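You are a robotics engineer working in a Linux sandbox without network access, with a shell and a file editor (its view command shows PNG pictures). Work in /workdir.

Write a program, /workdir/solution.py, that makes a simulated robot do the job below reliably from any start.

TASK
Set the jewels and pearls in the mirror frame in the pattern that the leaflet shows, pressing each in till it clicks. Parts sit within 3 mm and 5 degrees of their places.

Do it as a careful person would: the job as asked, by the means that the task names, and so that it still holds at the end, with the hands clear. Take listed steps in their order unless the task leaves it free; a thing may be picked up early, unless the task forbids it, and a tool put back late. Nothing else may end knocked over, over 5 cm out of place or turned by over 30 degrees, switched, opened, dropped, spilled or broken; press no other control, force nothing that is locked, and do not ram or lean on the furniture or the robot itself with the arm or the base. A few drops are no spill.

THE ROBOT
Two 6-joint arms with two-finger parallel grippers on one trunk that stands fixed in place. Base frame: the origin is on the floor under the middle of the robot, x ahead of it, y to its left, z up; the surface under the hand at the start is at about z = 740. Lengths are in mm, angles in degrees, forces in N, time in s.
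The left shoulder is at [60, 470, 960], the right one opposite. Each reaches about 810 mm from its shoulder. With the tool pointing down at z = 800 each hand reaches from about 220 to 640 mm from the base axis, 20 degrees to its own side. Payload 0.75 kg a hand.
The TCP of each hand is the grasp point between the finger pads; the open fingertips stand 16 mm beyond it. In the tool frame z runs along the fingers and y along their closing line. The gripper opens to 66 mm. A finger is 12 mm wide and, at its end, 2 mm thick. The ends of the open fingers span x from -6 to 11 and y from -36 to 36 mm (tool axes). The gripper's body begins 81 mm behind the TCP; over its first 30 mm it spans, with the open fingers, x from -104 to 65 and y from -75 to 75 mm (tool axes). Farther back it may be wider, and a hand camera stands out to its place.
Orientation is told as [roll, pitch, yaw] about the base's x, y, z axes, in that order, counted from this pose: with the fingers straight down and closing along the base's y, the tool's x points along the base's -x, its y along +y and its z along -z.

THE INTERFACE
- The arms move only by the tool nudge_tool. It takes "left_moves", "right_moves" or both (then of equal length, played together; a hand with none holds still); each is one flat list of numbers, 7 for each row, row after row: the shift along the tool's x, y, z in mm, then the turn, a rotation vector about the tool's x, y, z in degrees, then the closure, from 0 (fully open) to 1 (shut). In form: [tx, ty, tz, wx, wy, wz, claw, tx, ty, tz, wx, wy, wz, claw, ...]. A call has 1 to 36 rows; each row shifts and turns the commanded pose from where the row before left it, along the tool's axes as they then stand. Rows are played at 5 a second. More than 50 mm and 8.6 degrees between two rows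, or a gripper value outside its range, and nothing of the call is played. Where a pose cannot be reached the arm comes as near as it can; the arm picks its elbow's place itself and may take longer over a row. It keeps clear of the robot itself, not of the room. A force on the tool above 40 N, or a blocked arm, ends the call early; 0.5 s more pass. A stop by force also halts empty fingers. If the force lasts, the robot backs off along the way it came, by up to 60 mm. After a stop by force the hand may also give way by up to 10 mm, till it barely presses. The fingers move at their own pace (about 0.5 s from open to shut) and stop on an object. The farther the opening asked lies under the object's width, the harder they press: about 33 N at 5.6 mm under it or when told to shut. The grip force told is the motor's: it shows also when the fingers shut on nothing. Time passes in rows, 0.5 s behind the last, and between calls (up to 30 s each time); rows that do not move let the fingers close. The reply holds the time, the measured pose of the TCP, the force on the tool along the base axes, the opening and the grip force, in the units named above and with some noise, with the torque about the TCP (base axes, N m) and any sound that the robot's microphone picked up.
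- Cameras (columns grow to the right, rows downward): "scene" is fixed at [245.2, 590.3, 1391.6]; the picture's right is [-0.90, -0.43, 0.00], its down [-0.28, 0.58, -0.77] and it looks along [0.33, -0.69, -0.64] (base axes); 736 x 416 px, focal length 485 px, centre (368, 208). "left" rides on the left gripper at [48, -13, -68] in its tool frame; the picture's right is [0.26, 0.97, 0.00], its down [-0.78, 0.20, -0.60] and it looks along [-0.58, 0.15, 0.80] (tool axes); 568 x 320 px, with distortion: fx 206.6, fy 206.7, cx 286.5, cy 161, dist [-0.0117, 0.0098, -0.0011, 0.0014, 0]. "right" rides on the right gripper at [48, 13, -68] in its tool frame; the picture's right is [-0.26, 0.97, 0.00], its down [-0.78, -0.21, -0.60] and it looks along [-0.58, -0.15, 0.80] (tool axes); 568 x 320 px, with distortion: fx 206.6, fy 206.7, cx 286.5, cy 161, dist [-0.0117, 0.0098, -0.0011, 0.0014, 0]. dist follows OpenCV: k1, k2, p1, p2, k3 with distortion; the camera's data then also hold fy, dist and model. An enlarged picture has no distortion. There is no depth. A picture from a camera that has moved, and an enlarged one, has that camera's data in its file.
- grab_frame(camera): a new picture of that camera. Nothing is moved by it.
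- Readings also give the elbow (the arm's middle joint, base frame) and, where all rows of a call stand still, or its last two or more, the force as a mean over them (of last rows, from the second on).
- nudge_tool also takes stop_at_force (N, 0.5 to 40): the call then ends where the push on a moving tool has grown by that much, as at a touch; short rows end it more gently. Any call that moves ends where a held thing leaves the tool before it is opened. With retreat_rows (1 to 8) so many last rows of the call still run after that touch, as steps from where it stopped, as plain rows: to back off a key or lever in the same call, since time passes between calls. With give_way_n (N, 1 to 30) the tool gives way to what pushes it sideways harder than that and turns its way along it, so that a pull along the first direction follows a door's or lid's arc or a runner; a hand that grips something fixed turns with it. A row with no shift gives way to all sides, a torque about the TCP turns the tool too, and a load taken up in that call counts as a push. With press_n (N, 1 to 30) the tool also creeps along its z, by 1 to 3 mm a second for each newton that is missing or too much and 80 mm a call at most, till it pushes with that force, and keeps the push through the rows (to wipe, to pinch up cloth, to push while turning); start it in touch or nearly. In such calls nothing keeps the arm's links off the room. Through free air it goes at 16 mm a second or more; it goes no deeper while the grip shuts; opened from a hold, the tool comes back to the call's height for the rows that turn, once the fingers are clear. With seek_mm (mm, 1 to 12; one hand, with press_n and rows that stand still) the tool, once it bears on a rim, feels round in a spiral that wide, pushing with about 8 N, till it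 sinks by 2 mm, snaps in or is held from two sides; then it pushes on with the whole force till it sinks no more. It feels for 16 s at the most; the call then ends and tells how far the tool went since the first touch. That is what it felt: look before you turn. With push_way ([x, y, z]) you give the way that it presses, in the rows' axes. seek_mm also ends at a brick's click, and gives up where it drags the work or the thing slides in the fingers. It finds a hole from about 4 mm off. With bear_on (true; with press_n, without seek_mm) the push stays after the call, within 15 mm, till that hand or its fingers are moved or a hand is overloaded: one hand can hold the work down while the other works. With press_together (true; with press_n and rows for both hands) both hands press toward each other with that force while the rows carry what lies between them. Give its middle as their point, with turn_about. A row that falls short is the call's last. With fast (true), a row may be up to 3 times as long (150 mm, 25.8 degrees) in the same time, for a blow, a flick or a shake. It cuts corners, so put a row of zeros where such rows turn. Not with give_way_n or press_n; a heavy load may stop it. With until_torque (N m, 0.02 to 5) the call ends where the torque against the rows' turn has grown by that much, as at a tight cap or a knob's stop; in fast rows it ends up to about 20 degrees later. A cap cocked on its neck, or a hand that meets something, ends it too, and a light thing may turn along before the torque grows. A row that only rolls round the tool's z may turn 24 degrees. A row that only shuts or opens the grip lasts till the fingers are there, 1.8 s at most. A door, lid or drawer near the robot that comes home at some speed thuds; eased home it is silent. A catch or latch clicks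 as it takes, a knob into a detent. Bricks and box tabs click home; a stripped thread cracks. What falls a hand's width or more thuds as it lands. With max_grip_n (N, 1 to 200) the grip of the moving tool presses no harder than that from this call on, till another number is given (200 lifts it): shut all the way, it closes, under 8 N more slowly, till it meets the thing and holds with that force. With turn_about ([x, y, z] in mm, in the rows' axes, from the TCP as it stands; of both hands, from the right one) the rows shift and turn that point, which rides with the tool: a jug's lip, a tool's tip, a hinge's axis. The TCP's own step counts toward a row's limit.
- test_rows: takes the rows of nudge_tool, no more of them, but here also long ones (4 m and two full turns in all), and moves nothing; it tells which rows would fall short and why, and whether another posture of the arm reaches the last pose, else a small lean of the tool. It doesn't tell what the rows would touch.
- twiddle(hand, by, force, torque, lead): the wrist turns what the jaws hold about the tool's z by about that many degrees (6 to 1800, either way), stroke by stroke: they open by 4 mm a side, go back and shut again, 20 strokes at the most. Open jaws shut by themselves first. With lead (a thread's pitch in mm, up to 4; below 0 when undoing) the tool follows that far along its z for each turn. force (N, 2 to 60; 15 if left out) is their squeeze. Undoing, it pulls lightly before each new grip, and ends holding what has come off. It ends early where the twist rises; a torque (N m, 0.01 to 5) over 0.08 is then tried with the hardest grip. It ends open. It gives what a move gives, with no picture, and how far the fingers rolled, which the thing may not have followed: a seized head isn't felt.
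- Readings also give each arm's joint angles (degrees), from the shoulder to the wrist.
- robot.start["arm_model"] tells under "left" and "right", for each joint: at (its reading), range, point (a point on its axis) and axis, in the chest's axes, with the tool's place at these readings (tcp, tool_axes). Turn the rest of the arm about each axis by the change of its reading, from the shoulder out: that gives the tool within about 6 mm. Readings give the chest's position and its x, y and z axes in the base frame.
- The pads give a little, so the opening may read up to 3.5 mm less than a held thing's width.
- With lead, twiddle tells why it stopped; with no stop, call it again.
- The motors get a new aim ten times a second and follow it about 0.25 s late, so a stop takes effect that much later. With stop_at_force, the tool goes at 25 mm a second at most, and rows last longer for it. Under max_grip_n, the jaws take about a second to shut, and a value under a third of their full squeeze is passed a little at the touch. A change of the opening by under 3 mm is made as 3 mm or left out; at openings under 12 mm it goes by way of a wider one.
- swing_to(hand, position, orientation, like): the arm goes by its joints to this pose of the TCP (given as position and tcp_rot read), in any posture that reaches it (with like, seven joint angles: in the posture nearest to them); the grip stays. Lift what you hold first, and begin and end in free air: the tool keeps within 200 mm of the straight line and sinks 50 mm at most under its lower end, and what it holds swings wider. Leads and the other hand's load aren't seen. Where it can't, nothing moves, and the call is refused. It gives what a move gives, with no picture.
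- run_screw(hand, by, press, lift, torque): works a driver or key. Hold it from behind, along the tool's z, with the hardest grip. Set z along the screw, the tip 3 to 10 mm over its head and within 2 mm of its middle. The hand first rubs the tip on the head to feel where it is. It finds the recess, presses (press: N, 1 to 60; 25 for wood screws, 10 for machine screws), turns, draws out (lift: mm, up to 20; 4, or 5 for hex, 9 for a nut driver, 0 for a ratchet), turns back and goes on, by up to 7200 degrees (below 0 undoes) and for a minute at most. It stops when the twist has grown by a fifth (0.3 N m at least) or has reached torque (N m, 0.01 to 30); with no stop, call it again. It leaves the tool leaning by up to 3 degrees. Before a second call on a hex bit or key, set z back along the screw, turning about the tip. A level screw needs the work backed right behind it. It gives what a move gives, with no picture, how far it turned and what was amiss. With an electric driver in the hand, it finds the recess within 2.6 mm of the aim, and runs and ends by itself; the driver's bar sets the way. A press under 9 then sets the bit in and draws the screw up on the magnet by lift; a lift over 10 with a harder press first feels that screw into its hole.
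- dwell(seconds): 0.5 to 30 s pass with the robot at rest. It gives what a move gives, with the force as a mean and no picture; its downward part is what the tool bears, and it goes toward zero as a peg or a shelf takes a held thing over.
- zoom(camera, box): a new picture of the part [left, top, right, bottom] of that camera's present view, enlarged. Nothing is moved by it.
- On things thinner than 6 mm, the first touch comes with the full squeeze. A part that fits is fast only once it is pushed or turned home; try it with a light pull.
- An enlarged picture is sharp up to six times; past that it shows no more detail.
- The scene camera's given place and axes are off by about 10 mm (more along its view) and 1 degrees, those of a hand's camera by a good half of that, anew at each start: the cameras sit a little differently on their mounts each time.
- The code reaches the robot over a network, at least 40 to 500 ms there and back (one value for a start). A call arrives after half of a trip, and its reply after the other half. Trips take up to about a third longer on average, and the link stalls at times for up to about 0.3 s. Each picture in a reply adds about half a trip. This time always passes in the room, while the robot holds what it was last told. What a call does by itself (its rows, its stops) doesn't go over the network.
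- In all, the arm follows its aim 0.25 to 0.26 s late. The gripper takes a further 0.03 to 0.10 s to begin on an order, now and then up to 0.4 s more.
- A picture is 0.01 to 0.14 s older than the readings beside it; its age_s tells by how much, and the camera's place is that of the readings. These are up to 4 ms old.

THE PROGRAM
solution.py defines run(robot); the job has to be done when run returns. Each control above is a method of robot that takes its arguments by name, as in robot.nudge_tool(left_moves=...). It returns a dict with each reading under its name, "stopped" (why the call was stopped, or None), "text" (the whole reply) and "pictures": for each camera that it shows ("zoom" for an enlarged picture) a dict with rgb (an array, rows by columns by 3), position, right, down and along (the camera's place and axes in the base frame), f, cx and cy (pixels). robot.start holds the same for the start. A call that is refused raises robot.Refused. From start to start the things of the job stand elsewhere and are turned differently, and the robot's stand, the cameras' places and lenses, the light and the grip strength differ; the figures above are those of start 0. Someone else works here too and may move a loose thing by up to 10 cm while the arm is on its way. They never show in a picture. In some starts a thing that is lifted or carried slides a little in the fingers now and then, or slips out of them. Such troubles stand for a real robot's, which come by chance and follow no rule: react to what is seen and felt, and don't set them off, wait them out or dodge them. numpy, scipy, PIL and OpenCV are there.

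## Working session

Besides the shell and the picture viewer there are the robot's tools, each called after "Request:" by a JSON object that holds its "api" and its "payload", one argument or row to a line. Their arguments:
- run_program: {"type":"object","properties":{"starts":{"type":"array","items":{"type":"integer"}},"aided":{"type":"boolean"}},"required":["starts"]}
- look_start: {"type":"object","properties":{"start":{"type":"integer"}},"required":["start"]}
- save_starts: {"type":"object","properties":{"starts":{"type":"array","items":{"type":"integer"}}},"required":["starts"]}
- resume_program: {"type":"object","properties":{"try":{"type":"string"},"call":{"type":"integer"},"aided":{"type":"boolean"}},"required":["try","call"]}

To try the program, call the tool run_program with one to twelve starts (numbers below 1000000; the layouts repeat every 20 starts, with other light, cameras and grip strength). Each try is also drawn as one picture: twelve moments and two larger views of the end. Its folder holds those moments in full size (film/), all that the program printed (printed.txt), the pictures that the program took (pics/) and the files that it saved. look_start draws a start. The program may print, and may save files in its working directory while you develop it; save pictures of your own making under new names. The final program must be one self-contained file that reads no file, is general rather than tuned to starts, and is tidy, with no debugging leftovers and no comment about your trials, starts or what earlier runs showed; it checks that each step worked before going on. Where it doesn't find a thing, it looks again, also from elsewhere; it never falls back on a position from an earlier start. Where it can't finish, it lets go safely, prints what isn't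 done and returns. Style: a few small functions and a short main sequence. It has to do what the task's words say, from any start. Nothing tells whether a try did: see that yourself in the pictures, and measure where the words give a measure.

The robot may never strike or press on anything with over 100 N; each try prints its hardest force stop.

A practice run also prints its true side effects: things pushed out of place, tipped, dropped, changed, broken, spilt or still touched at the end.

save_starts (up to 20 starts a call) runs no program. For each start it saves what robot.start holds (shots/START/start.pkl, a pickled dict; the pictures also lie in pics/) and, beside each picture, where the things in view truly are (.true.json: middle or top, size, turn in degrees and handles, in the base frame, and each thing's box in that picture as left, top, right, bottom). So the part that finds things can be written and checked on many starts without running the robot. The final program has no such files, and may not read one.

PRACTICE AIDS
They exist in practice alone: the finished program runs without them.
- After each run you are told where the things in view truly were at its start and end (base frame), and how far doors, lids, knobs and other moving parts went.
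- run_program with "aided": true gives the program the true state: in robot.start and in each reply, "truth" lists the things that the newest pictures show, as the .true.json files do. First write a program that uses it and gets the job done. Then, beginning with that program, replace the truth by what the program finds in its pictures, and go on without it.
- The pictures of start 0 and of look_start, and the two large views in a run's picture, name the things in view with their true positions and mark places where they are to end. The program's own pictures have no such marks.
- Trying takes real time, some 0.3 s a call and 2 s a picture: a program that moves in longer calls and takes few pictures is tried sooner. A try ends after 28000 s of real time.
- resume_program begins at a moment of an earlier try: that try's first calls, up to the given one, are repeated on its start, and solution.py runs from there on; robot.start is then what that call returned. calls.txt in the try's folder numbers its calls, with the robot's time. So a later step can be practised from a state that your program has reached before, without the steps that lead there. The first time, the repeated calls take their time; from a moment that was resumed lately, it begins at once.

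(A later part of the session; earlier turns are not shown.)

```bash
cd /workdir && sed -n 480,760p dev/p2.py; cat dev/dbg.py; cat dev/build.sh; cat dev/sum.py
```

```text
                    self.stances(arm, self.belief.socket(socket), LOOSE, jewel.kind in SQUARE))
        return min((min(a.cost + b.cost, TOO_FAR), a, b) for a, b in pairs)

    def moves(self, kind):
        """The cheapest pairing of this kind's loose jewels and empty sockets, in the order to do it in."""
        jewels = [j for j in self.loose if j.kind == kind]
        sockets = [s for s in SOCKETS if self.pattern[s] == kind and s not in self.filled]
        if not jewels:
            return []
        costs = np.array([[[self.carry_plan(arm, j, s)[0] for arm in self.arms] for s in sockets] for j in jewels])
        doubts = np.array([[100 * self.doubted(j)] for j in jewels])
        moves = [Move(costs[j, s].min(), self.arms[costs[j, s].argmin()], jewels[j], sockets[s])
                 for j, s in zip(*linear_sum_assignment(costs.min(2) + doubts))]
        return sorted(moves, key=lambda m: (m.cost == TOO_FAR, not self.on_frame(m.jewel.pose[:3, 3]),
                                            m.arm is not self.active, -m.cost))

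    def nearest_sockets(self, kind):
        return sorted((s for s in SOCKETS if self.pattern[s] == kind), key=lambda s: self.belief.socket(s)[0, 3])

    def slide_plan(self, socket, wanted):
        """The cost, shift, stance and arm to slide the frame by a socket without turning it much.

        A socket that leads is drawn the whole way. Any other is moved along its line through the
        frame's middle, and only part of the way if that line points aside.
        """
        hook = self.belief.socket(socket)[:3, 3]
        line = unit(hook - self.belief.x[:3])
        cosine = line @ unit(wanted)
        shift = wanted if cosine > 0.9 else norm(wanted) * cosine ** 5 * line
        stance, arm = max((self.easiest(upright(end, heading(shift)), square=True) for end in (hook, hook + shift)),
                          key=lambda option: option[0])
        return norm(np.cross(wanted, line)) + 0.2 * stance.cost, socket, shift, stance, arm

    # ---- handling

    def approach(self, arm, jewel, socket):
        """Takes the open hand near the jewel and finds it there: the jewel as it stands now, or None."""
        T = pinch_pose(jewel.pose, self.carry_plan(arm, jewel, socket)[1])
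        arm.opening = WIDE
        arm.travel(shifted(T, (self.safe + 6 - apply(T, TIP)[2]) / T[2, 2] * T[:3, 2]), self.safe)
        self.spot(arm.look())
        jewel = min((j for j in self.loose if same(j, jewel, 35)), key=lambda j: gap(j.pose, jewel.pose), default=jewel)
        self.loose = [j for j in self.loose if not same(j, jewel)]
        askew = 6 if self.on_frame(jewel.pose[:3, 3]) else 0.7
        return self.see_jewel(arm, jewel, spread(4, 4, 2, askew, askew, 8), YAWS[jewel.kind])

    def take(self, arm, jewel, socket):
        """Picks the jewel up, to be set in the socket: its pose in the hand and the stance there, or None."""
        jewel = self.approach(arm, jewel, socket)
        if jewel is None:
            return None
        cost, stance, setting = self.carry_plan(arm, jewel, socket)
        note("take", jewel.kind, cost, stance, setting)  #D
        if cost == TOO_FAR:
            return None
        arm.settle(pinch_pose(jewel.pose, stance), 14, 4, tries=1)
        for attempt in range(5):
            jewel = self.see_jewel(arm, jewel, spread(2, 2, 1.5, 0.7, 0.7, 2))
            if jewel is None:
                return None
            T = pinch_pose(jewel.pose, stance)
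            miss = difference(T, arm.true, TIP)
            note("   miss", miss)  #D
            if norm(miss[:2]) < 1.6 + 0.3 * attempt and abs(miss[2] + 0.5) < 1.4 + 0.2 * attempt:
                break
            arm.settle(T, 3, 1.2, tries=3)
            arm.lower(apply(T, TIP)[2])
        arm.grip(0)
        if not arm.holding:
            return None
        self.origin = arm.true
        jewel = self.see_jewel(arm, jewel, spread(1.5, 1.5, 1, 0.7, 0.7, 6)) or jewel
        return inv(arm.true) @ jewel.pose, setting

    def aim(self, arm, kind, held, socket, stance):
        """Holds the jewel just over its socket: its pose in the hand and the socket's pose, or None if it's lost."""
        goal, height = self.belief.socket(socket), 12
        for attempt in range(6):
            tolerance, tries = (0.7, 5) if height < 12 else (4, 1)
            arm.settle(setting_pose(kind, held, goal, stance), height, tolerance, tries)
            if not arm.holding:
                return None
            view = arm.look(apply(arm.true @ held, 5 * UP), 36)
            jewel = self.see_jewel(arm, Jewel(kind, arm.true @ held), spread(1, 1, 1, 1, 1, 2), view=view)
            held = inv(arm.true) @ jewel.pose if jewel else held
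            frame = self.see_frame_past(arm, kind, held, view if height < 12 else arm.look())
            if frame is None:
                self.belief.doubt_frame(3, 1)
                frame = self.see_frame_past(arm, kind, held, arm.look())
            if frame is None:
                self.sight_frame(arm)
                goal, height = self.belief.socket(socket), 12
                arm.travel(setting_pose(kind, held, goal, stance), self.safe, 25)
                continue
            goal = shifted(self.belief.socket(socket, frame), -CREEP * arm.outward(goal))
            aside, over = arm.miss(setting_pose(kind, held, goal, stance))
            _m = inv(goal) @ arm.true @ held  #D
            note("   foot", _m[:3, 3], np.degrees(_m[:2, 2]), "aside", aside, "grip height", apply(inv(held), TIP))  #D
            if height < 12 and norm(aside[:2]) < 0.75 + 0.1 * attempt and over < 11:
                return held, goal
            height = 5
        return (held, goal) if height < 12 else None

    def see_frame_past(self, arm, kind, held, view):
        view.hide(apply(arm.true @ held, SHAPES[kind] * 1.05))
        return self.see_frame(arm, view)

    def insert(self, arm, socket, held, stance):
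        """Stands the held jewel in its socket, presses it and lets go; False if it didn't get there."""
        kind = self.pattern[socket]
        arm.travel(setting_pose(kind, held, self.belief.socket(socket), stance), self.safe, 25)
        for _ in range(3):
            arm.rise(self.belief.x[2] + 12)
            aimed = arm.holding and self.aim(arm, kind, held, socket, stance)
            if not aimed:
                return False
            held, goal = aimed
            contact = arm.touch(apply(setting_pose(kind, held, goal, stance), TIP)[2] - 2)
            note("   touched", (inv(goal) @ arm.true @ held)[:3, 3])  #D
            arm.push(contact, 9)
            self.belief.doubt_frame(1.5, 0.6)
            note("   sunk", (inv(goal) @ arm.true @ held)[:3, 3], truth(self.robot, kind, arm))  #D
            if (inv(goal) @ arm.true @ held)[2, 3] < -1.2 or socket in self.belief.clicked:
                break
            arm.push(contact, 0)
        self.press(arm, contact, socket, 24)
        note("   pressed", socket in self.belief.clicked, truth(self.robot, kind, arm))  #D
        arm.opening = LOOSE
        arm.push(contact, 0)
        return True

    def press(self, arm, contact, socket, limit):
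        """Pushes harder and harder till the socket clicks or the force is at its limit, then eases off."""
        for force in range(16, 46, 4):
            if socket in self.belief.clicked or arm.load > limit or not arm.push(contact, force):
                break
        arm.push(contact, 7)

    def press_home(self, socket):
        """Presses on a jewel that sits in its socket with the shut fingertips."""
        stance, arm = self.easiest(self.belief.socket(socket))
        top = SHAPES[self.pattern[socket]][:, 2].max() - 2
        self.use(arm)
        arm.opening = LOOSE
        arm.travel(pinch_pose(self.belief.socket(socket), stance, top), self.safe)
        arm.settle(pinch_pose(self.belief.socket(socket), stance, top), 10, 4, tries=1)
        T = pinch_pose(self.belief.socket(socket, self.see_frame(arm, arm.look())), stance, top)
        arm.opening = 0
        arm.settle(T, 5, 1)
        contact = arm.touch(apply(T, TIP)[2])
        self.press(arm, contact, socket, 30)
        note("   pressed home", socket in self.belief.clicked, picture(arm.look(arm.tip, 40), None))  #D
        self.belief.doubt_frame(1.5, 0.6)
        arm.rise(self.safe)

    def let_go(self, arm):
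        """Puts back what the hand still holds, opens it and lifts it clear."""
        if arm.holding:
            arm.travel(self.origin, self.safe, 25)
            arm.settle(self.origin, 6, 2, tries=2)
            arm.touch(apply(self.origin, TIP)[2])
        arm.grip(max(arm.width, LOOSE))
        arm.rise(self.safe)

    def set_jewel(self, arm, jewel, socket):
        """Takes one jewel to its socket and presses it in. One that doesn't click counts as loose again."""
        self.use(arm)
        note("=====", arm.side, jewel.kind, jewel.pose[:2, 3], socket)  #D
        taken = self.take(arm, jewel, socket)
        if taken is None:
            self.misses.append(jewel)
        if taken is None or not self.insert(arm, socket, *taken):
            note("LOST", truth(self.robot, None, arm), picture(arm.look(), None))  #D
            return self.let_go(arm)
        self.filled.add(socket)
        arm.rise(self.safe)
        for doubtful in sorted(self.filled - self.belief.clicked):
            for _ in range(3):
                if doubtful not in self.belief.clicked:
                    self.press_home(doubtful)
        self.loose += [self.seated(s) for s in self.filled - self.belief.clicked]
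        self.filled &= self.belief.clicked
        note("RESULT", socket, socket in self.filled, truth(self.robot, jewel.kind, arm))  #D

    def set_all(self, kind, leave=()):
        """Fills the sockets of one kind, but for those to leave; tries again for jewels that were missed or lost."""
        wanted, slid = {s for s in SOCKETS if self.pattern[s] == kind and s not in leave}, False
        for _ in range(len(wanted) + 8):
            if wanted <= self.filled:
                return
            if not any(j.kind == kind and not self.doubted(j) for j in self.loose):
                self.survey([kind])
            moves = [move for move in self.moves(kind) if move.socket in wanted]
            if moves and moves[-1].cost == TOO_FAR and not slid:
                self.slide_frame(WORK_SPOT, 5)
                slid = True
            elif moves and moves[0].cost < TOO_FAR:
                self.set_jewel(*moves[0][1:])
            else:
                self.loose = [j for j in self.loose if j.kind != kind]
        if not wanted <= self.filled:
            raise Stuck(f"not every {kind} jewel could be set")

    def slide_frame(self, goal, tolerance):
        """Hooks the shut fingers into an empty socket and slides the frame's middle to the goal."""
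        for attempt in range(5):
            wanted = np.r_[goal - self.belief.x[:2], 0]
            note("===== slide", wanted, self.belief.x[:4])  #D
            if norm(wanted) < tolerance:
                return
            _, socket, shift, stance, arm = min(self.slide_plan(s, wanted) for s in SOCKETS if s not in self.filled)
            note("   hook", socket, shift, stance, arm.side)  #D
            self.use(arm)
            arm.opening = LOOSE
            arm.travel(pinch_pose(self.belief.socket(socket), stance), self.safe)
            hook = self.belief.socket(socket, self.see_frame(arm, arm.look()))
            arm.opening = 0
            arm.settle(pinch_pose(hook, stance, -SEAT_DEPTH), 9, 2.5)
            moved = arm.shove(arm.touch(hook[2, 3] - SEAT_DEPTH), shift + HOOK_PLAY * unit(shift), 6 + attempt)
            self.belief.x[:2] += moved[:2] * (1 - HOOK_PLAY / max(norm(moved), HOOK_PLAY))
            self.belief.doubt_frame(6, 3)
            arm.rise(self.safe)
            arm.opening = LOOSE
            self.sight_frame(arm)

    def get_ready(self):
        """Measures the cameras, reads the leaflet and finds the frame; gives the frame's place."""
        for arm in self.arms:
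            arm.calibrate()
        self.read_leaflet()
        self.locate_frame()
        rough = self.belief.frame
        for arm in self.arms:
            self.sight_frame(arm)
        self.scene_error = (self.belief.frame - rough)[:3, 3] * [1, 1, 0]
        return self.belief.x[:2].copy()


def setting_pose(kind, held, goal, stance):
    """The tool's pose, near the stance's azimuth, that stands the held jewel on the goal."""
    spin = stance.azimuth - heading((goal @ inv(held))[:, 1]) + 90
    spin = 90 * round(spin / 90) if kind in SQUARE else spin
    return goal @ upright((0, 0, 0), spin) @ inv(held)


def run(robot):
    job = Job(robot)
    try:
        home = job.get_ready()
        job.slide_frame(WORK_SPOT, 9)
        job.survey(STEPS)
        hooks = job.nearest_sockets(STEPS[-1])[:2]
        for kind in STEPS:
            job.set_all(kind, leave=hooks)
        job.slide_frame(home, 15)
        job.set_all(STEPS[-1])
    except (Stuck, robot.Refused) as reason:
        print(f"Stopped: {reason}. Sockets not done: {sorted(set(SOCKETS) - job.belief.clicked)}")
        note("! Stopped", reason)  #D
    with suppress(Stuck, robot.Refused):
        if job.active:
            job.let_go(job.active)
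        job.use(None)
    note("END", sorted(set(SOCKETS) - job.belief.clicked), job.belief.x[:4], truth(robot, None, None), picture(job.scene(job.belief.x[:3], 150), None))  #D


import pickle as _pk, traceback as _tb, sys as _sys
np.set_printoptions(precision=1, suppress=True, linewidth=250, legacy='1.25')
_OUT = open("out.txt", "w"); _LOG = []; _N = [0]; _T = [0.]; _LAST = [None]
def _fmt(x):
    if isinstance(x, Stance): return '(%.0f az%.0f t%d)' % x
    return '%.2f' % x if isinstance(x, (float, np.floating)) else str(x)
def note(*a): _OUT.write(" ".join(_fmt(x) for x in a) + "\n"); _OUT.flush()
def trace(arm, r):
    fr = _sys._getframe(2); tag = fr.f_code.co_name; _T[0] = r['time']
    extra = [l for l in r['text'].split('\n') if not l.startswith(('left_', 'right_', 'time', 'chest', 'left joints', 'right joints', 'stops so far'))]
    _LOG.append(dict(side=arm.side, cmd=arm.command, r={k: v for k, v in r.items() if k not in ('pictures', 'truth')}, tag=tag, true=arm.true))
    note('.' + tag, arm.side[0], '%.0f' % r['time'], 'tip', arm.tip, 'lag', difference(arm.read, arm.command, TIP), 'F', np.array(r[arm.side + '_force']), 'w', arm.width, *extra)
def picture(v, F, jew=()):
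    im = (v.raw * (0.7 + 0.3 * v.free[..., None])).astype(np.uint8)
    pts = [(u, (255, 0, 0)) for o in (-1, 1) for u in v.project(apply(F, RIMS[0] + o * RIMS[1]))] if F is not None else []
    for k, T in jew: pts += [(u, (0, 255, 0)) for u in v.project(outline(v, apply(T, SHAPES[k]))[0])]
    for u, c in pts:
        u = np.round(u).astype(int)
        if 0 <= u[0] < im.shape[1] and 0 <= u[1] < im.shape[0]: im[u[1], u[0]] = c
    _N[0] += 1; cv2.imwrite('d%03d.jpg' % _N[0], np.ascontiguousarray(im[..., ::-1]), [1, 92, cv2.IMWRITE_JPEG_SAMPLING_FACTOR, cv2.IMWRITE_JPEG_SAMPLING_FACTOR_444])
    return 'd%03d' % _N[0]
def truth(robot, kind, arm, fresh=True):
    if 'truth' not in robot.start: return ''
    if not fresh: r = _LAST[0]
    elif kind is None: r = robot.grab_frame(camera='scene')
    else: r = robot.grab_frame(camera=arm.side)
    T = r.get('truth') or []
    T = T['things'] if isinstance(T, dict) and 'things' in T else T
    if kind is not None: T = sorted([t for t in T if kind in t['name']], key=lambda t: norm(np.array(t['centre'][:2]) - arm.tip[:2]))[:1]
    return ' '.join('%s(%d,%d,%d y%d t%s)' % (t['name'].split()[1][:4], *t['centre'], t['yaw'], t.get('tilt')) for t in T)
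class _Robot:
    def __init__(s, r): s._r = r
    def __getattr__(s, k): return getattr(s._r, k)
    def zoom(s, **a): _LAST[0] = s._r.zoom(**a); return _LAST[0]
_fj, _ff = fit_jewel, fit_frame
def _keep(fn, name):
    def wrapped(view, *a):
        out = fn(view, *a)
        _FITS.append(dict(name=name, n=_N[0] + 1, png=cv2.imencode('.png', view.raw)[1], f=view.f, centre=view.centre, T=view.T, free=np.packbits(view.free > .5), args=a, out=tuple(out), tool=getattr(view, 'tool', None), truth=_LAST[0].get('truth') if _LAST[0] else None))
        return out
    return wrapped
_FITS = []
fit_jewel, fit_frame, find_jewels = _keep(_fj, 'jewel'), _keep(_ff, 'frame'), _keep(find_jewels, 'spot')
_run = run
def run(robot):
    try: _run(_Robot(robot))
    except Exception: note(_tb.format_exc()); print('CRASH')
    finally:
        _pk.dump(_LOG, open('log.pkl', 'wb'))
        for k in range(0, len(_FITS), 20): _pk.dump(_FITS[k:k + 20], open('fits%02d.pkl' % (k // 20), 'wb'))
#!/bin/bash
cd /workdir
if [ "$1" = final ]; then cat dev/p1.py dev/p2.py | grep -v '#D$' > solution.py; else cat dev/p1.py dev/p2.py dev/dbg.py > solution.py; fi
python3 -m pyflakes solution.py 2>/dev/null; python3 -m py_compile solution.py; wc -l solution.py
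import sys,glob,re,numpy as np
for d in sorted(glob.glob(f'/workdir/runs/{sys.argv[1]}_start*'),key=lambda s:int(s.split('start')[1])):
    L=open(d+'/out.txt').read().split('\n'); print('##',d.split('/')[-1]); cur='';t=0;line=[]
    for l in L:
        if l.startswith('.'):
            t=l.split()[2]
            m=re.search(r'(stopped.{0,90}|heard: (?!snap).{0,30}|out of reach)',l)
            if m: line.append(f'[{l.split()[0]}@{t} {m.group(1)[-60:] if "stopped" in m.group(1) else m.group(1)}]')
        elif l.startswith('====='):
            if line: print(' ',' '.join(line)) if (any(x.startswith(('[','F','LOST','H','!')) for x in line[1:]) or 'slide' in line[0]) else None
            line=[f'{t}s '+l[6:70]]
        elif l.startswith('   pressed home'): line.append('H'+l.split()[2][0])
        elif l.startswith('   pressed'): line.append(l.split()[1][0]+(' '+' '.join(l.split()[2:]) if 'False' in l else ''))
        elif l.startswith('LOST'): line.append('LOST')
        elif l.startswith('!'): line.append(l[:100])
        elif l.startswith('END'): line.append('! '+l[:l.index(']',l.index(']')+1)+1])
        elif 'Error' in l or 'Stuck' in l: line.append('! '+l[:150])
    print(' ',' '.join(line))
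```

```bash
cd /workdir && dev/build.sh
```

```text
1288 solution.py
```

Request:
{"api": "run_program", "payload": {
  "starts": [12,13,14,16,17,18,19,20,21,22],
  "aided": true
}}

```text
start 12: the program ran to its end; ended at 914 s after 773 calls; force stops 0; side effects: none; picture: runs/013_start12/film.png
truly, at the start (base frame, mm): square purple jewel middle [485.0, 215.0, 758.0], turned -90.0 degrees; dome pearl middle [615.0, -235.0, 759.0], turned -90.0 degrees; round pink jewel middle [485.0, 275.0, 758.0], turned -90.0 degrees; dome pearl middle [615.0, 275.0, 759.0], turned -90.0 degrees; square purple jewel middle [550.0, 155.0, 758.0], turned -90.0 degrees; round blue jewel middle [550.0, -175.0, 758.0], turned -90.0 degrees; round blue jewel middle [485.0, 155.0, 758.0], turned -90.0 degrees; dome pearl middle [550.0, 275.0, 759.0], turned -90.0 degrees; dome pearl middle [550.0, 215.0, 759.0], turned -90.0 degrees; round pink jewel middle [550.0, -295.0, 758.0], turned -90.0 degrees; round pink jewel middle [485.0, -295.0, 758.0], turned -90.0 degrees; square purple jewel middle [615.0, -295.0, 758.0], turned -90.0 degrees; round blue jewel middle [550.0, -235.0, 758.0], turned -90.0 degrees; dome pearl middle [615.0, 155.0, 759.0], turned -90.0 degrees; round blue jewel middle [485.0, -235.0, 758.0], turned -90.0 degrees; square purple jewel middle [615.0, 215.0, 758.0], turned -90.0 degrees
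truly, at the end (base frame, mm): square purple jewel middle [470.0, 65.0, 769.0], turned -174.0 degrees; dome pearl middle [641.0, -40.0, 770.0], turned -65.0 degrees; round pink jewel middle [510.0, 68.0, 769.0], turned -108.0 degrees; dome pearl middle [633.0, 39.0, 770.0], turned -111.0 degrees; square purple jewel middle [630.0, 79.0, 769.0], turned -85.0 degrees; round blue jewel middle [604.0, -84.0, 769.0], turned -78.0 degrees; round blue jewel middle [590.0, 76.0, 769.0], turned -89.0 degrees; dome pearl middle [478.0, -15.0, 770.0], turned -123.0 degrees; dome pearl middle [550.0, 72.0, 770.0], turned -113.0 degrees; round pink jewel middle [637.0, -1.0, 769.0], turned -27.0 degrees; round pink jewel middle [525.0, -91.0, 769.0], turned -64.0 degrees; square purple jewel middle [644.0, -80.0, 769.0], turned -85.0 degrees; round blue jewel middle [474.0, 25.0, 769.0], turned -63.0 degrees; dome pearl middle [564.0, -87.0, 770.0], turned -80.0 degrees; round blue jewel middle [481.0, -55.0, 769.0], turned -74.0 degrees; square purple jewel middle [485.0, -95.0, 769.0], turned -174.0 degrees

start 13: the program ran to its end; ended at 1366 s after 1111 calls; force stops 14, the hardest at 40 N; side effects: none; picture: runs/013_start13/film.png
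truly, at the start (base frame, mm): square purple jewel middle [485.0, 215.0, 758.0], turned -90.0 degrees; dome pearl middle [615.0, -235.0, 759.0], turned -90.0 degrees; round pink jewel middle [485.0, 275.0, 758.0], turned -90.0 degrees; dome pearl middle [615.0, 275.0, 759.0], turned -90.0 degrees; square purple jewel middle [550.0, 155.0, 758.0], turned -90.0 degrees; round blue jewel middle [550.0, -175.0, 758.0], turned -90.0 degrees; round blue jewel middle [485.0, 155.0, 758.0], turned -90.0 degrees; dome pearl middle [550.0, 275.0, 759.0], turned -90.0 degrees; dome pearl middle [550.0, 215.0, 759.0], turned -90.0 degrees; round pink jewel middle [550.0, -295.0, 758.0], turned -90.0 degrees; round pink jewel middle [485.0, -295.0, 758.0], turned -90.0 degrees; square purple jewel middle [615.0, -295.0, 758.0], turned -90.0 degrees; round blue jewel middle [550.0, -235.0, 758.0], turned -90.0 degrees; dome pearl middle [615.0, 155.0, 759.0], turned -90.0 degrees; round blue jewel middle [485.0, -235.0, 758.0], turned -90.0 degrees; square purple jewel middle [615.0, 215.0, 758.0], turned -90.0 degrees
truly, at the end (base frame, mm): square purple jewel middle [470.0, 61.0, 769.0], turned -177.0 degrees; dome pearl middle [636.0, -50.0, 770.0], turned -68.0 degrees; round pink jewel middle [510.0, 63.0, 769.0], turned -112.0 degrees; dome pearl middle [632.0, 30.0, 770.0], turned -112.0 degrees; square purple jewel middle [630.0, 69.0, 769.0], turned -86.0 degrees; round blue jewel middle [598.0, -92.0, 769.0], turned -81.0 degrees; round blue jewel middle [590.0, 67.0, 769.0], turned -94.0 degrees; dome pearl middle [474.0, -19.0, 770.0], turned -125.0 degrees; dome pearl middle [550.0, 65.0, 770.0], turned -106.0 degrees; round pink jewel middle [634.0, -10.0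, 769.0], turned -29.0 degrees; round pink jewel middle [518.0, -97.0, 769.0], turned -67.0 degrees; square purple jewel middle [638.0, -90.0, 769.0], turned -87.0 degrees; round blue jewel middle [472.0, 21.0, 769.0], turned -65.0 degrees; dome pearl middle [558.0, -94.0, 770.0], turned -97.0 degrees; round blue jewel middle [476.0, -59.0, 769.0], turned -74.0 degrees; square purple jewel middle [478.0, -99.0, 769.0], turned -177.0 degrees

start 14: the program ran to its end; ended at 866 s after 771 calls; force stops 0; side effects: none; picture: runs/013_start14/film.png
truly, at the start (base frame, mm): square purple jewel middle [485.0, 215.0, 758.0], turned -90.0 degrees; dome pearl middle [615.0, -235.0, 759.0], turned -90.0 degrees; round pink jewel middle [485.0, 275.0, 758.0], turned -90.0 degrees; dome pearl middle [615.0, 275.0, 759.0], turned -90.0 degrees; square purple jewel middle [550.0, 155.0, 758.0], turned -90.0 degrees; round blue jewel middle [550.0, -175.0, 758.0], turned -90.0 degrees; round blue jewel middle [485.0, 155.0, 758.0], turned -90.0 degrees; dome pearl middle [550.0, 275.0, 759.0], turned -90.0 degrees; dome pearl middle [550.0, 215.0, 759.0], turned -90.0 degrees; round pink jewel middle [550.0, -295.0, 758.0], turned -90.0 degrees; round pink jewel middle [485.0, -295.0, 758.0], turned -90.0 degrees; square purple jewel middle [615.0, -295.0, 758.0], turned -90.0 degrees; round blue jewel middle [550.0, -235.0, 758.0], turned -90.0 degrees; dome pearl middle [615.0, 155.0, 759.0], turned -90.0 degrees; round blue jewel middle [485.0, -235.0, 758.0], turned -90.0 degrees; square purple jewel middle [615.0, 215.0, 758.0], turned -90.0 degrees
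truly, at the end (base frame, mm): square purple jewel middle [471.0, 55.0, 769.0], turned -174.0 degrees; dome pearl middle [641.0, -51.0, 770.0], turned -47.0 degrees; round pink jewel middle [511.0, 59.0, 769.0], turned -110.0 degrees; dome pearl middle [478.0, -24.0, 770.0], turned -124.0 degrees; square purple jewel middle [485.0, -104.0, 769.0], turned -177.0 degrees; round blue jewel middle [475.0, 15.0, 769.0], turned -72.0 degrees; round blue jewel middle [591.0, 65.0, 769.0], turned -91.0 degrees; dome pearl middle [551.0, 62.0, 770.0], turned -110.0 degrees; dome pearl middle [565.0, -97.0, 770.0], turned -66.0 degrees; round pink jewel middle [638.0, -11.0, 769.0], turned -47.0 degrees; round pink jewel middle [525.0, -101.0, 769.0], turned -65.0 degrees; square purple jewel middle [644.0, -91.0, 769.0], turned -86.0 degrees; round blue jewel middle [604.0, -94.0, 769.0], turned -73.0 degrees; dome pearl middle [634.0, 29.0, 770.0], turned -99.0 degrees; round blue jewel middle [481.0, -64.0, 769.0], turned -75.0 degrees; square purple jewel middle [631.0, 69.0, 769.0], turned 5.0 degrees

start 16: the program ran to its end; ended at 942 s after 821 calls; force stops 2, the hardest at 40 N; side effects: none; picture: runs/013_start16/film.png
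truly, at the start (base frame, mm): square purple jewel middle [485.0, 215.0, 758.0], turned -90.0 degrees; dome pearl middle [615.0, -235.0, 759.0], turned -90.0 degrees; round pink jewel middle [485.0, 275.0, 758.0], turned -90.0 degrees; dome pearl middle [615.0, 275.0, 759.0], turned -90.0 degrees; square purple jewel middle [550.0, 155.0, 758.0], turned -90.0 degrees; round blue jewel middle [550.0, -175.0, 758.0], turned -90.0 degrees; round blue jewel middle [485.0, 155.0, 758.0], turned -90.0 degrees; dome pearl middle [550.0, 275.0, 759.0], turned -90.0 degrees; dome pearl middle [550.0, 215.0, 759.0], turned -90.0 degrees; round pink jewel middle [550.0, -295.0, 758.0], turned -90.0 degrees; round pink jewel middle [485.0, -295.0, 758.0], turned -90.0 degrees; square purple jewel middle [615.0, -295.0, 758.0], turned -90.0 degrees; round blue jewel middle [550.0, -235.0, 758.0], turned -90.0 degrees; dome pearl middle [615.0, 155.0, 759.0], turned -90.0 degrees; round blue jewel middle [485.0, -235.0, 758.0], turned -90.0 degrees; square purple jewel middle [615.0, 215.0, 758.0], turned -90.0 degrees
truly, at the end (base frame, mm): square purple jewel middle [467.0, 49.0, 769.0], turned -174.0 degrees; dome pearl middle [638.0, -55.0, 770.0], turned -43.0 degrees; round pink jewel middle [507.0, 53.0, 769.0], turned -109.0 degrees; dome pearl middle [630.0, 25.0, 770.0], turned -109.0 degrees; square purple jewel middle [626.0, 65.0, 769.0], turned -83.0 degrees; round blue jewel middle [602.0, -98.0, 769.0], turned -77.0 degrees; round blue jewel middle [586.0, 61.0, 769.0], turned -87.0 degrees; dome pearl middle [475.0, -31.0, 770.0], turned -120.0 degrees; dome pearl middle [546.0, 57.0, 770.0], turned -103.0 degrees; round pink jewel middle [634.0, -15.0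, 769.0], turned -24.0 degrees; round pink jewel middle [522.0, -106.0, 769.0], turned -66.0 degrees; square purple jewel middle [642.0, -94.0, 769.0], turned -84.0 degrees; round blue jewel middle [471.0, 9.0, 769.0], turned -66.0 degrees; dome pearl middle [562.0, -102.0, 770.0], turned -81.0 degrees; round blue jewel middle [479.0, -70.0, 769.0], turned -75.0 degrees; square purple jewel middle [483.0, -110.0, 769.0], turned -174.0 degrees

start 17: the program ran to its end; ended at 953 s after 770 calls; force stops 0; side effects: none; picture: runs/013_start17/film.png
truly, at the start (base frame, mm): square purple jewel middle [485.0, 215.0, 758.0], turned -90.0 degrees; dome pearl middle [615.0, -235.0, 759.0], turned -90.0 degrees; round pink jewel middle [485.0, 275.0, 758.0], turned -90.0 degrees; dome pearl middle [615.0, 275.0, 759.0], turned -90.0 degrees; square purple jewel middle [550.0, 155.0, 758.0], turned -90.0 degrees; round blue jewel middle [550.0, -175.0, 758.0], turned -90.0 degrees; round blue jewel middle [485.0, 155.0, 758.0], turned -90.0 degrees; dome pearl middle [550.0, 275.0, 759.0], turned -90.0 degrees; dome pearl middle [550.0, 215.0, 759.0], turned -90.0 degrees; round pink jewel middle [550.0, -295.0, 758.0], turned -90.0 degrees; round pink jewel middle [485.0, -295.0, 758.0], turned -90.0 degrees; square purple jewel middle [615.0, -295.0, 758.0], turned -90.0 degrees; round blue jewel middle [550.0, -235.0, 758.0], turned -90.0 degrees; dome pearl middle [615.0, 155.0, 759.0], turned -90.0 degrees; round blue jewel middle [485.0, -235.0, 758.0], turned -90.0 degrees; square purple jewel middle [615.0, 215.0, 758.0], turned -90.0 degrees
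truly, at the end (base frame, mm): square purple jewel middle [456.0, 51.0, 769.0], turned -173.0 degrees; dome pearl middle [630.0, -49.0, 770.0], turned -22.0 degrees; round pink jewel middle [625.0, -9.0, 769.0], turned -58.0 degrees; dome pearl middle [620.0, 30.0, 770.0], turned -108.0 degrees; square purple jewel middle [476.0, -108.0, 769.0], turned -173.0 degrees; round blue jewel middle [595.0, -93.0, 769.0], turned -78.0 degrees; round blue jewel middle [575.0, 65.0, 769.0], turned -91.0 degrees; dome pearl middle [466.0, -29.0, 770.0], turned -119.0 degrees; dome pearl middle [536.0, 61.0, 770.0], turned -102.0 degrees; round pink jewel middle [496.0, 56.0, 769.0], turned -7.0 degrees; round pink jewel middle [515.0, -103.0, 769.0], turned -64.0 degrees; square purple jewel middle [634.0, -89.0, 769.0], turned -84.0 degrees; round blue jewel middle [471.0, -68.0, 769.0], turned -71.0 degrees; dome pearl middle [555.0, -98.0, 770.0], turned -94.0 degrees; round blue jewel middle [461.0, 11.0, 769.0], turned -68.0 degrees; square purple jewel middle [615.0, 70.0, 769.0], turned -82.0 degrees

start 18: the program ran to its end; ended at 981 s after 816 calls; force stops 1, the hardest at 40 N; side effects: none; picture: runs/013_start18/film.png
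truly, at the start (base frame, mm): square purple jewel middle [485.0, 215.0, 758.0], turned -90.0 degrees; dome pearl middle [615.0, -235.0, 759.0], turned -90.0 degrees; round pink jewel middle [485.0, 275.0, 758.0], turned -90.0 degrees; dome pearl middle [615.0, 275.0, 759.0], turned -90.0 degrees; square purple jewel middle [550.0, 155.0, 758.0], turned -90.0 degrees; round blue jewel middle [550.0, -175.0, 758.0], turned -90.0 degrees; round blue jewel middle [485.0, 155.0, 758.0], turned -90.0 degrees; dome pearl middle [550.0, 275.0, 759.0], turned -90.0 degrees; dome pearl middle [550.0, 215.0, 759.0], turned -90.0 degrees; round pink jewel middle [550.0, -295.0, 758.0], turned -90.0 degrees; round pink jewel middle [485.0, -295.0, 758.0], turned -90.0 degrees; square purple jewel middle [615.0, -295.0, 758.0], turned -90.0 degrees; round blue jewel middle [550.0, -235.0, 758.0], turned -90.0 degrees; dome pearl middle [615.0, 155.0, 759.0], turned -90.0 degrees; round blue jewel middle [485.0, -235.0, 758.0], turned -90.0 degrees; square purple jewel middle [615.0, 215.0, 758.0], turned -90.0 degrees
truly, at the end (base frame, mm): square purple jewel middle [472.0, 57.0, 769.0], turned -178.0 degrees; dome pearl middle [637.0, -56.0, 770.0], turned -71.0 degrees; round pink jewel middle [512.0, 59.0, 769.0], turned -110.0 degrees; dome pearl middle [633.0, 23.0, 770.0], turned -111.0 degrees; square purple jewel middle [632.0, 63.0, 769.0], turned -88.0 degrees; round blue jewel middle [598.0, -98.0, 769.0], turned -79.0 degrees; round blue jewel middle [592.0, 62.0, 769.0], turned -92.0 degrees; dome pearl middle [552.0, 60.0, 770.0], turned -111.0 degrees; dome pearl middle [475.0, -23.0, 770.0], turned -129.0 degrees; round pink jewel middle [518.0, -101.0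, 769.0], turned -62.0 degrees; round pink jewel middle [635.0, -16.0, 769.0], turned -12.0 degrees; square purple jewel middle [638.0, -96.0, 769.0], turned -89.0 degrees; round blue jewel middle [474.0, 17.0, 769.0], turned -65.0 degrees; dome pearl middle [558.0, -100.0, 770.0], turned -98.0 degrees; round blue jewel middle [477.0, -63.0, 769.0], turned -74.0 degrees; square purple jewel middle [478.0, -103.0, 769.0], turned -179.0 degrees

start 19: the program ran to its end; ended at 1705 s after 1375 calls; force stops 4, the hardest at 40 N; side effects: none; picture: runs/013_start19/film.png
truly, at the start (base frame, mm): square purple jewel middle [485.0, 215.0, 758.0], turned -90.0 degrees; dome pearl middle [615.0, -235.0, 759.0], turned -90.0 degrees; round pink jewel middle [485.0, 275.0, 758.0], turned -90.0 degrees; dome pearl middle [615.0, 275.0, 759.0], turned -90.0 degrees; square purple jewel middle [550.0, 155.0, 758.0], turned -90.0 degrees; round blue jewel middle [550.0, -175.0, 758.0], turned -90.0 degrees; round blue jewel middle [485.0, 155.0, 758.0], turned -90.0 degrees; dome pearl middle [550.0, 275.0, 759.0], turned -90.0 degrees; dome pearl middle [550.0, 215.0, 759.0], turned -90.0 degrees; round pink jewel middle [550.0, -295.0, 758.0], turned -90.0 degrees; round pink jewel middle [485.0, -295.0, 758.0], turned -90.0 degrees; square purple jewel middle [615.0, -295.0, 758.0], turned -90.0 degrees; round blue jewel middle [550.0, -235.0, 758.0], turned -90.0 degrees; dome pearl middle [615.0, 155.0, 759.0], turned -90.0 degrees; round blue jewel middle [485.0, -235.0, 758.0], turned -90.0 degrees; square purple jewel middle [615.0, 215.0, 758.0], turned -90.0 degrees
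truly, at the end (base frame, mm): square purple jewel middle [457.0, 63.0, 769.0], turned -175.0 degrees; dome pearl middle [626.0, -44.0, 770.0], turned -61.0 degrees; round pink jewel middle [497.0, 66.0, 769.0], turned -109.0 degrees; dome pearl middle [550.0, -90.0, 770.0], turned -93.0 degrees; square purple jewel middle [617.0, 76.0, 769.0], turned -85.0 degrees; round blue jewel middle [460.0, 23.0, 769.0], turned -55.0 degrees; round blue jewel middle [577.0, 72.0, 769.0], turned -91.0 degrees; dome pearl middle [537.0, 69.0, 770.0], turned -109.0 degrees; dome pearl middle [464.0, -17.0, 770.0], turned -114.0 degrees; round pink jewel middle [510.0, -93.0, 769.0], turned -58.0 degrees; round pink jewel middle [623.0, -4.0, 769.0], turned -34.0 degrees; square purple jewel middle [629.0, -84.0, 769.0], turned -86.0 degrees; round blue jewel middle [467.0, -57.0, 769.0], turned -69.0 degrees; dome pearl middle [620.0, 36.0, 770.0], turned -98.0 degrees; round blue jewel middle [590.0, -87.0, 769.0], turned -78.0 degrees; square purple jewel middle [470.0, -97.0, 769.0], turned -175.0 degrees

start 20: the program ran to its end; ended at 1251 s after 799 calls; force stops 0; side effects: none; picture: runs/013_start20/film.png
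truly, at the start (base frame, mm): square purple jewel middle [485.0, 215.0, 758.0], turned -90.0 degrees; dome pearl middle [615.0, -235.0, 759.0], turned -90.0 degrees; round pink jewel middle [485.0, 275.0, 758.0], turned -90.0 degrees; dome pearl middle [615.0, 275.0, 759.0], turned -90.0 degrees; square purple jewel middle [550.0, 155.0, 758.0], turned -90.0 degrees; round blue jewel middle [550.0, -175.0, 758.0], turned -90.0 degrees; round blue jewel middle [485.0, 155.0, 758.0], turned -90.0 degrees; dome pearl middle [550.0, 275.0, 759.0], turned -90.0 degrees; dome pearl middle [550.0, 215.0, 759.0], turned -90.0 degrees; round pink jewel middle [550.0, -295.0, 758.0], turned -90.0 degrees; round pink jewel middle [485.0, -295.0, 758.0], turned -90.0 degrees; square purple jewel middle [615.0, -295.0, 758.0], turned -90.0 degrees; round blue jewel middle [550.0, -235.0, 758.0], turned -90.0 degrees; dome pearl middle [615.0, 155.0, 759.0], turned -90.0 degrees; round blue jewel middle [485.0, -235.0, 758.0], turned -90.0 degrees; square purple jewel middle [615.0, 215.0, 758.0], turned -90.0 degrees
truly, at the end (base frame, mm): square purple jewel middle [472.0, 51.0, 769.0], turned -173.0 degrees; dome pearl middle [644.0, -50.0, 770.0], turned -47.0 degrees; round pink jewel middle [511.0, 55.0, 769.0], turned -109.0 degrees; dome pearl middle [635.0, 29.0, 770.0], turned -109.0 degrees; square purple jewel middle [631.0, 69.0, 769.0], turned -83.0 degrees; round blue jewel middle [609.0, -95.0, 769.0], turned -77.0 degrees; round blue jewel middle [591.0, 64.0, 769.0], turned -90.0 degrees; dome pearl middle [551.0, 60.0, 770.0], turned -110.0 degrees; dome pearl middle [481.0, -29.0, 770.0], turned -114.0 degrees; round pink jewel middle [640.0, -11.0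, 769.0], turned -40.0 degrees; round pink jewel middle [529.0, -104.0, 769.0], turned -63.0 degrees; square purple jewel middle [648.0, -90.0, 769.0], turned -84.0 degrees; round blue jewel middle [476.0, 11.0, 769.0], turned -65.0 degrees; dome pearl middle [569.0, -99.0, 770.0], turned -110.0 degrees; round blue jewel middle [485.0, -68.0, 769.0], turned -75.0 degrees; square purple jewel middle [489.0, -108.0, 769.0], turned -174.0 degrees

start 21: the program ran to its end; ended at 1079 s after 905 calls; force stops 5, the hardest at 40 N; side effects: none; picture: runs/013_start21/film.png
truly, at the start (base frame, mm): square purple jewel middle [485.0, 215.0, 758.0], turned -90.0 degrees; dome pearl middle [615.0, -235.0, 759.0], turned -90.0 degrees; round pink jewel middle [485.0, 275.0, 758.0], turned -90.0 degrees; dome pearl middle [615.0, 275.0, 759.0], turned -90.0 degrees; square purple jewel middle [550.0, 155.0, 758.0], turned -90.0 degrees; round blue jewel middle [550.0, -175.0, 758.0], turned -90.0 degrees; round blue jewel middle [485.0, 155.0, 758.0], turned -90.0 degrees; dome pearl middle [550.0, 275.0, 759.0], turned -90.0 degrees; dome pearl middle [550.0, 215.0, 759.0], turned -90.0 degrees; round pink jewel middle [550.0, -295.0, 758.0], turned -90.0 degrees; round pink jewel middle [485.0, -295.0, 758.0], turned -90.0 degrees; square purple jewel middle [615.0, -295.0, 758.0], turned -90.0 degrees; round blue jewel middle [550.0, -235.0, 758.0], turned -90.0 degrees; dome pearl middle [615.0, 155.0, 759.0], turned -90.0 degrees; round blue jewel middle [485.0, -235.0, 758.0], turned -90.0 degrees; square purple jewel middle [615.0, 215.0, 758.0], turned -90.0 degrees
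truly, at the end (base frame, mm): square purple jewel middle [464.0, 56.0, 769.0], turned -171.0 degrees; dome pearl middle [642.0, -35.0, 770.0], turned -32.0 degrees; round pink jewel middle [635.0, 4.0, 769.0], turned -54.0 degrees; dome pearl middle [628.0, 44.0, 770.0], turned -107.0 degrees; square purple jewel middle [622.0, 83.0, 769.0], turned -80.0 degrees; round blue jewel middle [609.0, -81.0, 769.0], turned -78.0 degrees; round blue jewel middle [582.0, 76.0, 769.0], turned -89.0 degrees; dome pearl middle [543.0, 70.0, 770.0], turned -107.0 degrees; dome pearl middle [477.0, -23.0, 770.0], turned -112.0 degrees; round pink jewel middle [503.0, 63.0, 769.0], turned -45.0 degrees; round pink jewel middle [530.0, -95.0, 769.0], turned -64.0 degrees; square purple jewel middle [648.0, -75.0, 769.0], turned -81.0 degrees; round blue jewel middle [484.0, -62.0, 769.0], turned -101.0 degrees; dome pearl middle [570.0, -88.0, 770.0], turned -78.0 degrees; round blue jewel middle [471.0, 17.0, 769.0], turned -68.0 degrees; square purple jewel middle [491.0, -101.0, 769.0], turned -171.0 degrees

start 22: the program ran to its end; ended at 1238 s after 865 calls; force stops 0; side effects: none; picture: runs/013_start22/film.png
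truly, at the start (base frame, mm): square purple jewel middle [485.0, 215.0, 758.0], turned -90.0 degrees; dome pearl middle [615.0, -235.0, 759.0], turned -90.0 degrees; round pink jewel middle [485.0, 275.0, 758.0], turned -90.0 degrees; dome pearl middle [615.0, 275.0, 759.0], turned -90.0 degrees; square purple jewel middle [550.0, 155.0, 758.0], turned -90.0 degrees; round blue jewel middle [550.0, -175.0, 758.0], turned -90.0 degrees; round blue jewel middle [485.0, 155.0, 758.0], turned -90.0 degrees; dome pearl middle [550.0, 275.0, 759.0], turned -90.0 degrees; dome pearl middle [550.0, 215.0, 759.0], turned -90.0 degrees; round pink jewel middle [550.0, -295.0, 758.0], turned -90.0 degrees; round pink jewel middle [485.0, -295.0, 758.0], turned -90.0 degrees; square purple jewel middle [615.0, -295.0, 758.0], turned -90.0 degrees; round blue jewel middle [550.0, -235.0, 758.0], turned -90.0 degrees; dome pearl middle [615.0, 155.0, 759.0], turned -90.0 degrees; round blue jewel middle [485.0, -235.0, 758.0], turned -90.0 degrees; square purple jewel middle [615.0, 215.0, 758.0], turned -90.0 degrees
truly, at the end (base frame, mm): square purple jewel middle [487.0, 72.0, 769.0], turned 179.0 degrees; dome pearl middle [644.0, -53.0, 770.0], turned -58.0 degrees; round pink jewel middle [645.0, -13.0, 769.0], turned -63.0 degrees; dome pearl middle [646.0, 27.0, 770.0], turned -115.0 degrees; square purple jewel middle [647.0, 67.0, 769.0], turned -91.0 degrees; round blue jewel middle [486.0, 32.0, 769.0], turned -71.0 degrees; round blue jewel middle [607.0, 68.0, 769.0], turned -97.0 degrees; dome pearl middle [485.0, -8.0, 770.0], turned -126.0 degrees; dome pearl middle [567.0, 69.0, 770.0], turned -108.0 degrees; round pink jewel middle [527.0, 71.0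, 769.0], turned -14.0 degrees; round pink jewel middle [523.0, -89.0, 769.0], turned -71.0 degrees; square purple jewel middle [643.0, -93.0, 769.0], turned -92.0 degrees; round blue jewel middle [603.0, -92.0, 769.0], turned -79.0 degrees; dome pearl middle [563.0, -90.0, 770.0], turned -85.0 degrees; round blue jewel middle [484.0, -48.0, 769.0], turned -76.0 degrees; square purple jewel middle [483.0, -88.0, 769.0], turned 178.0 degrees
```

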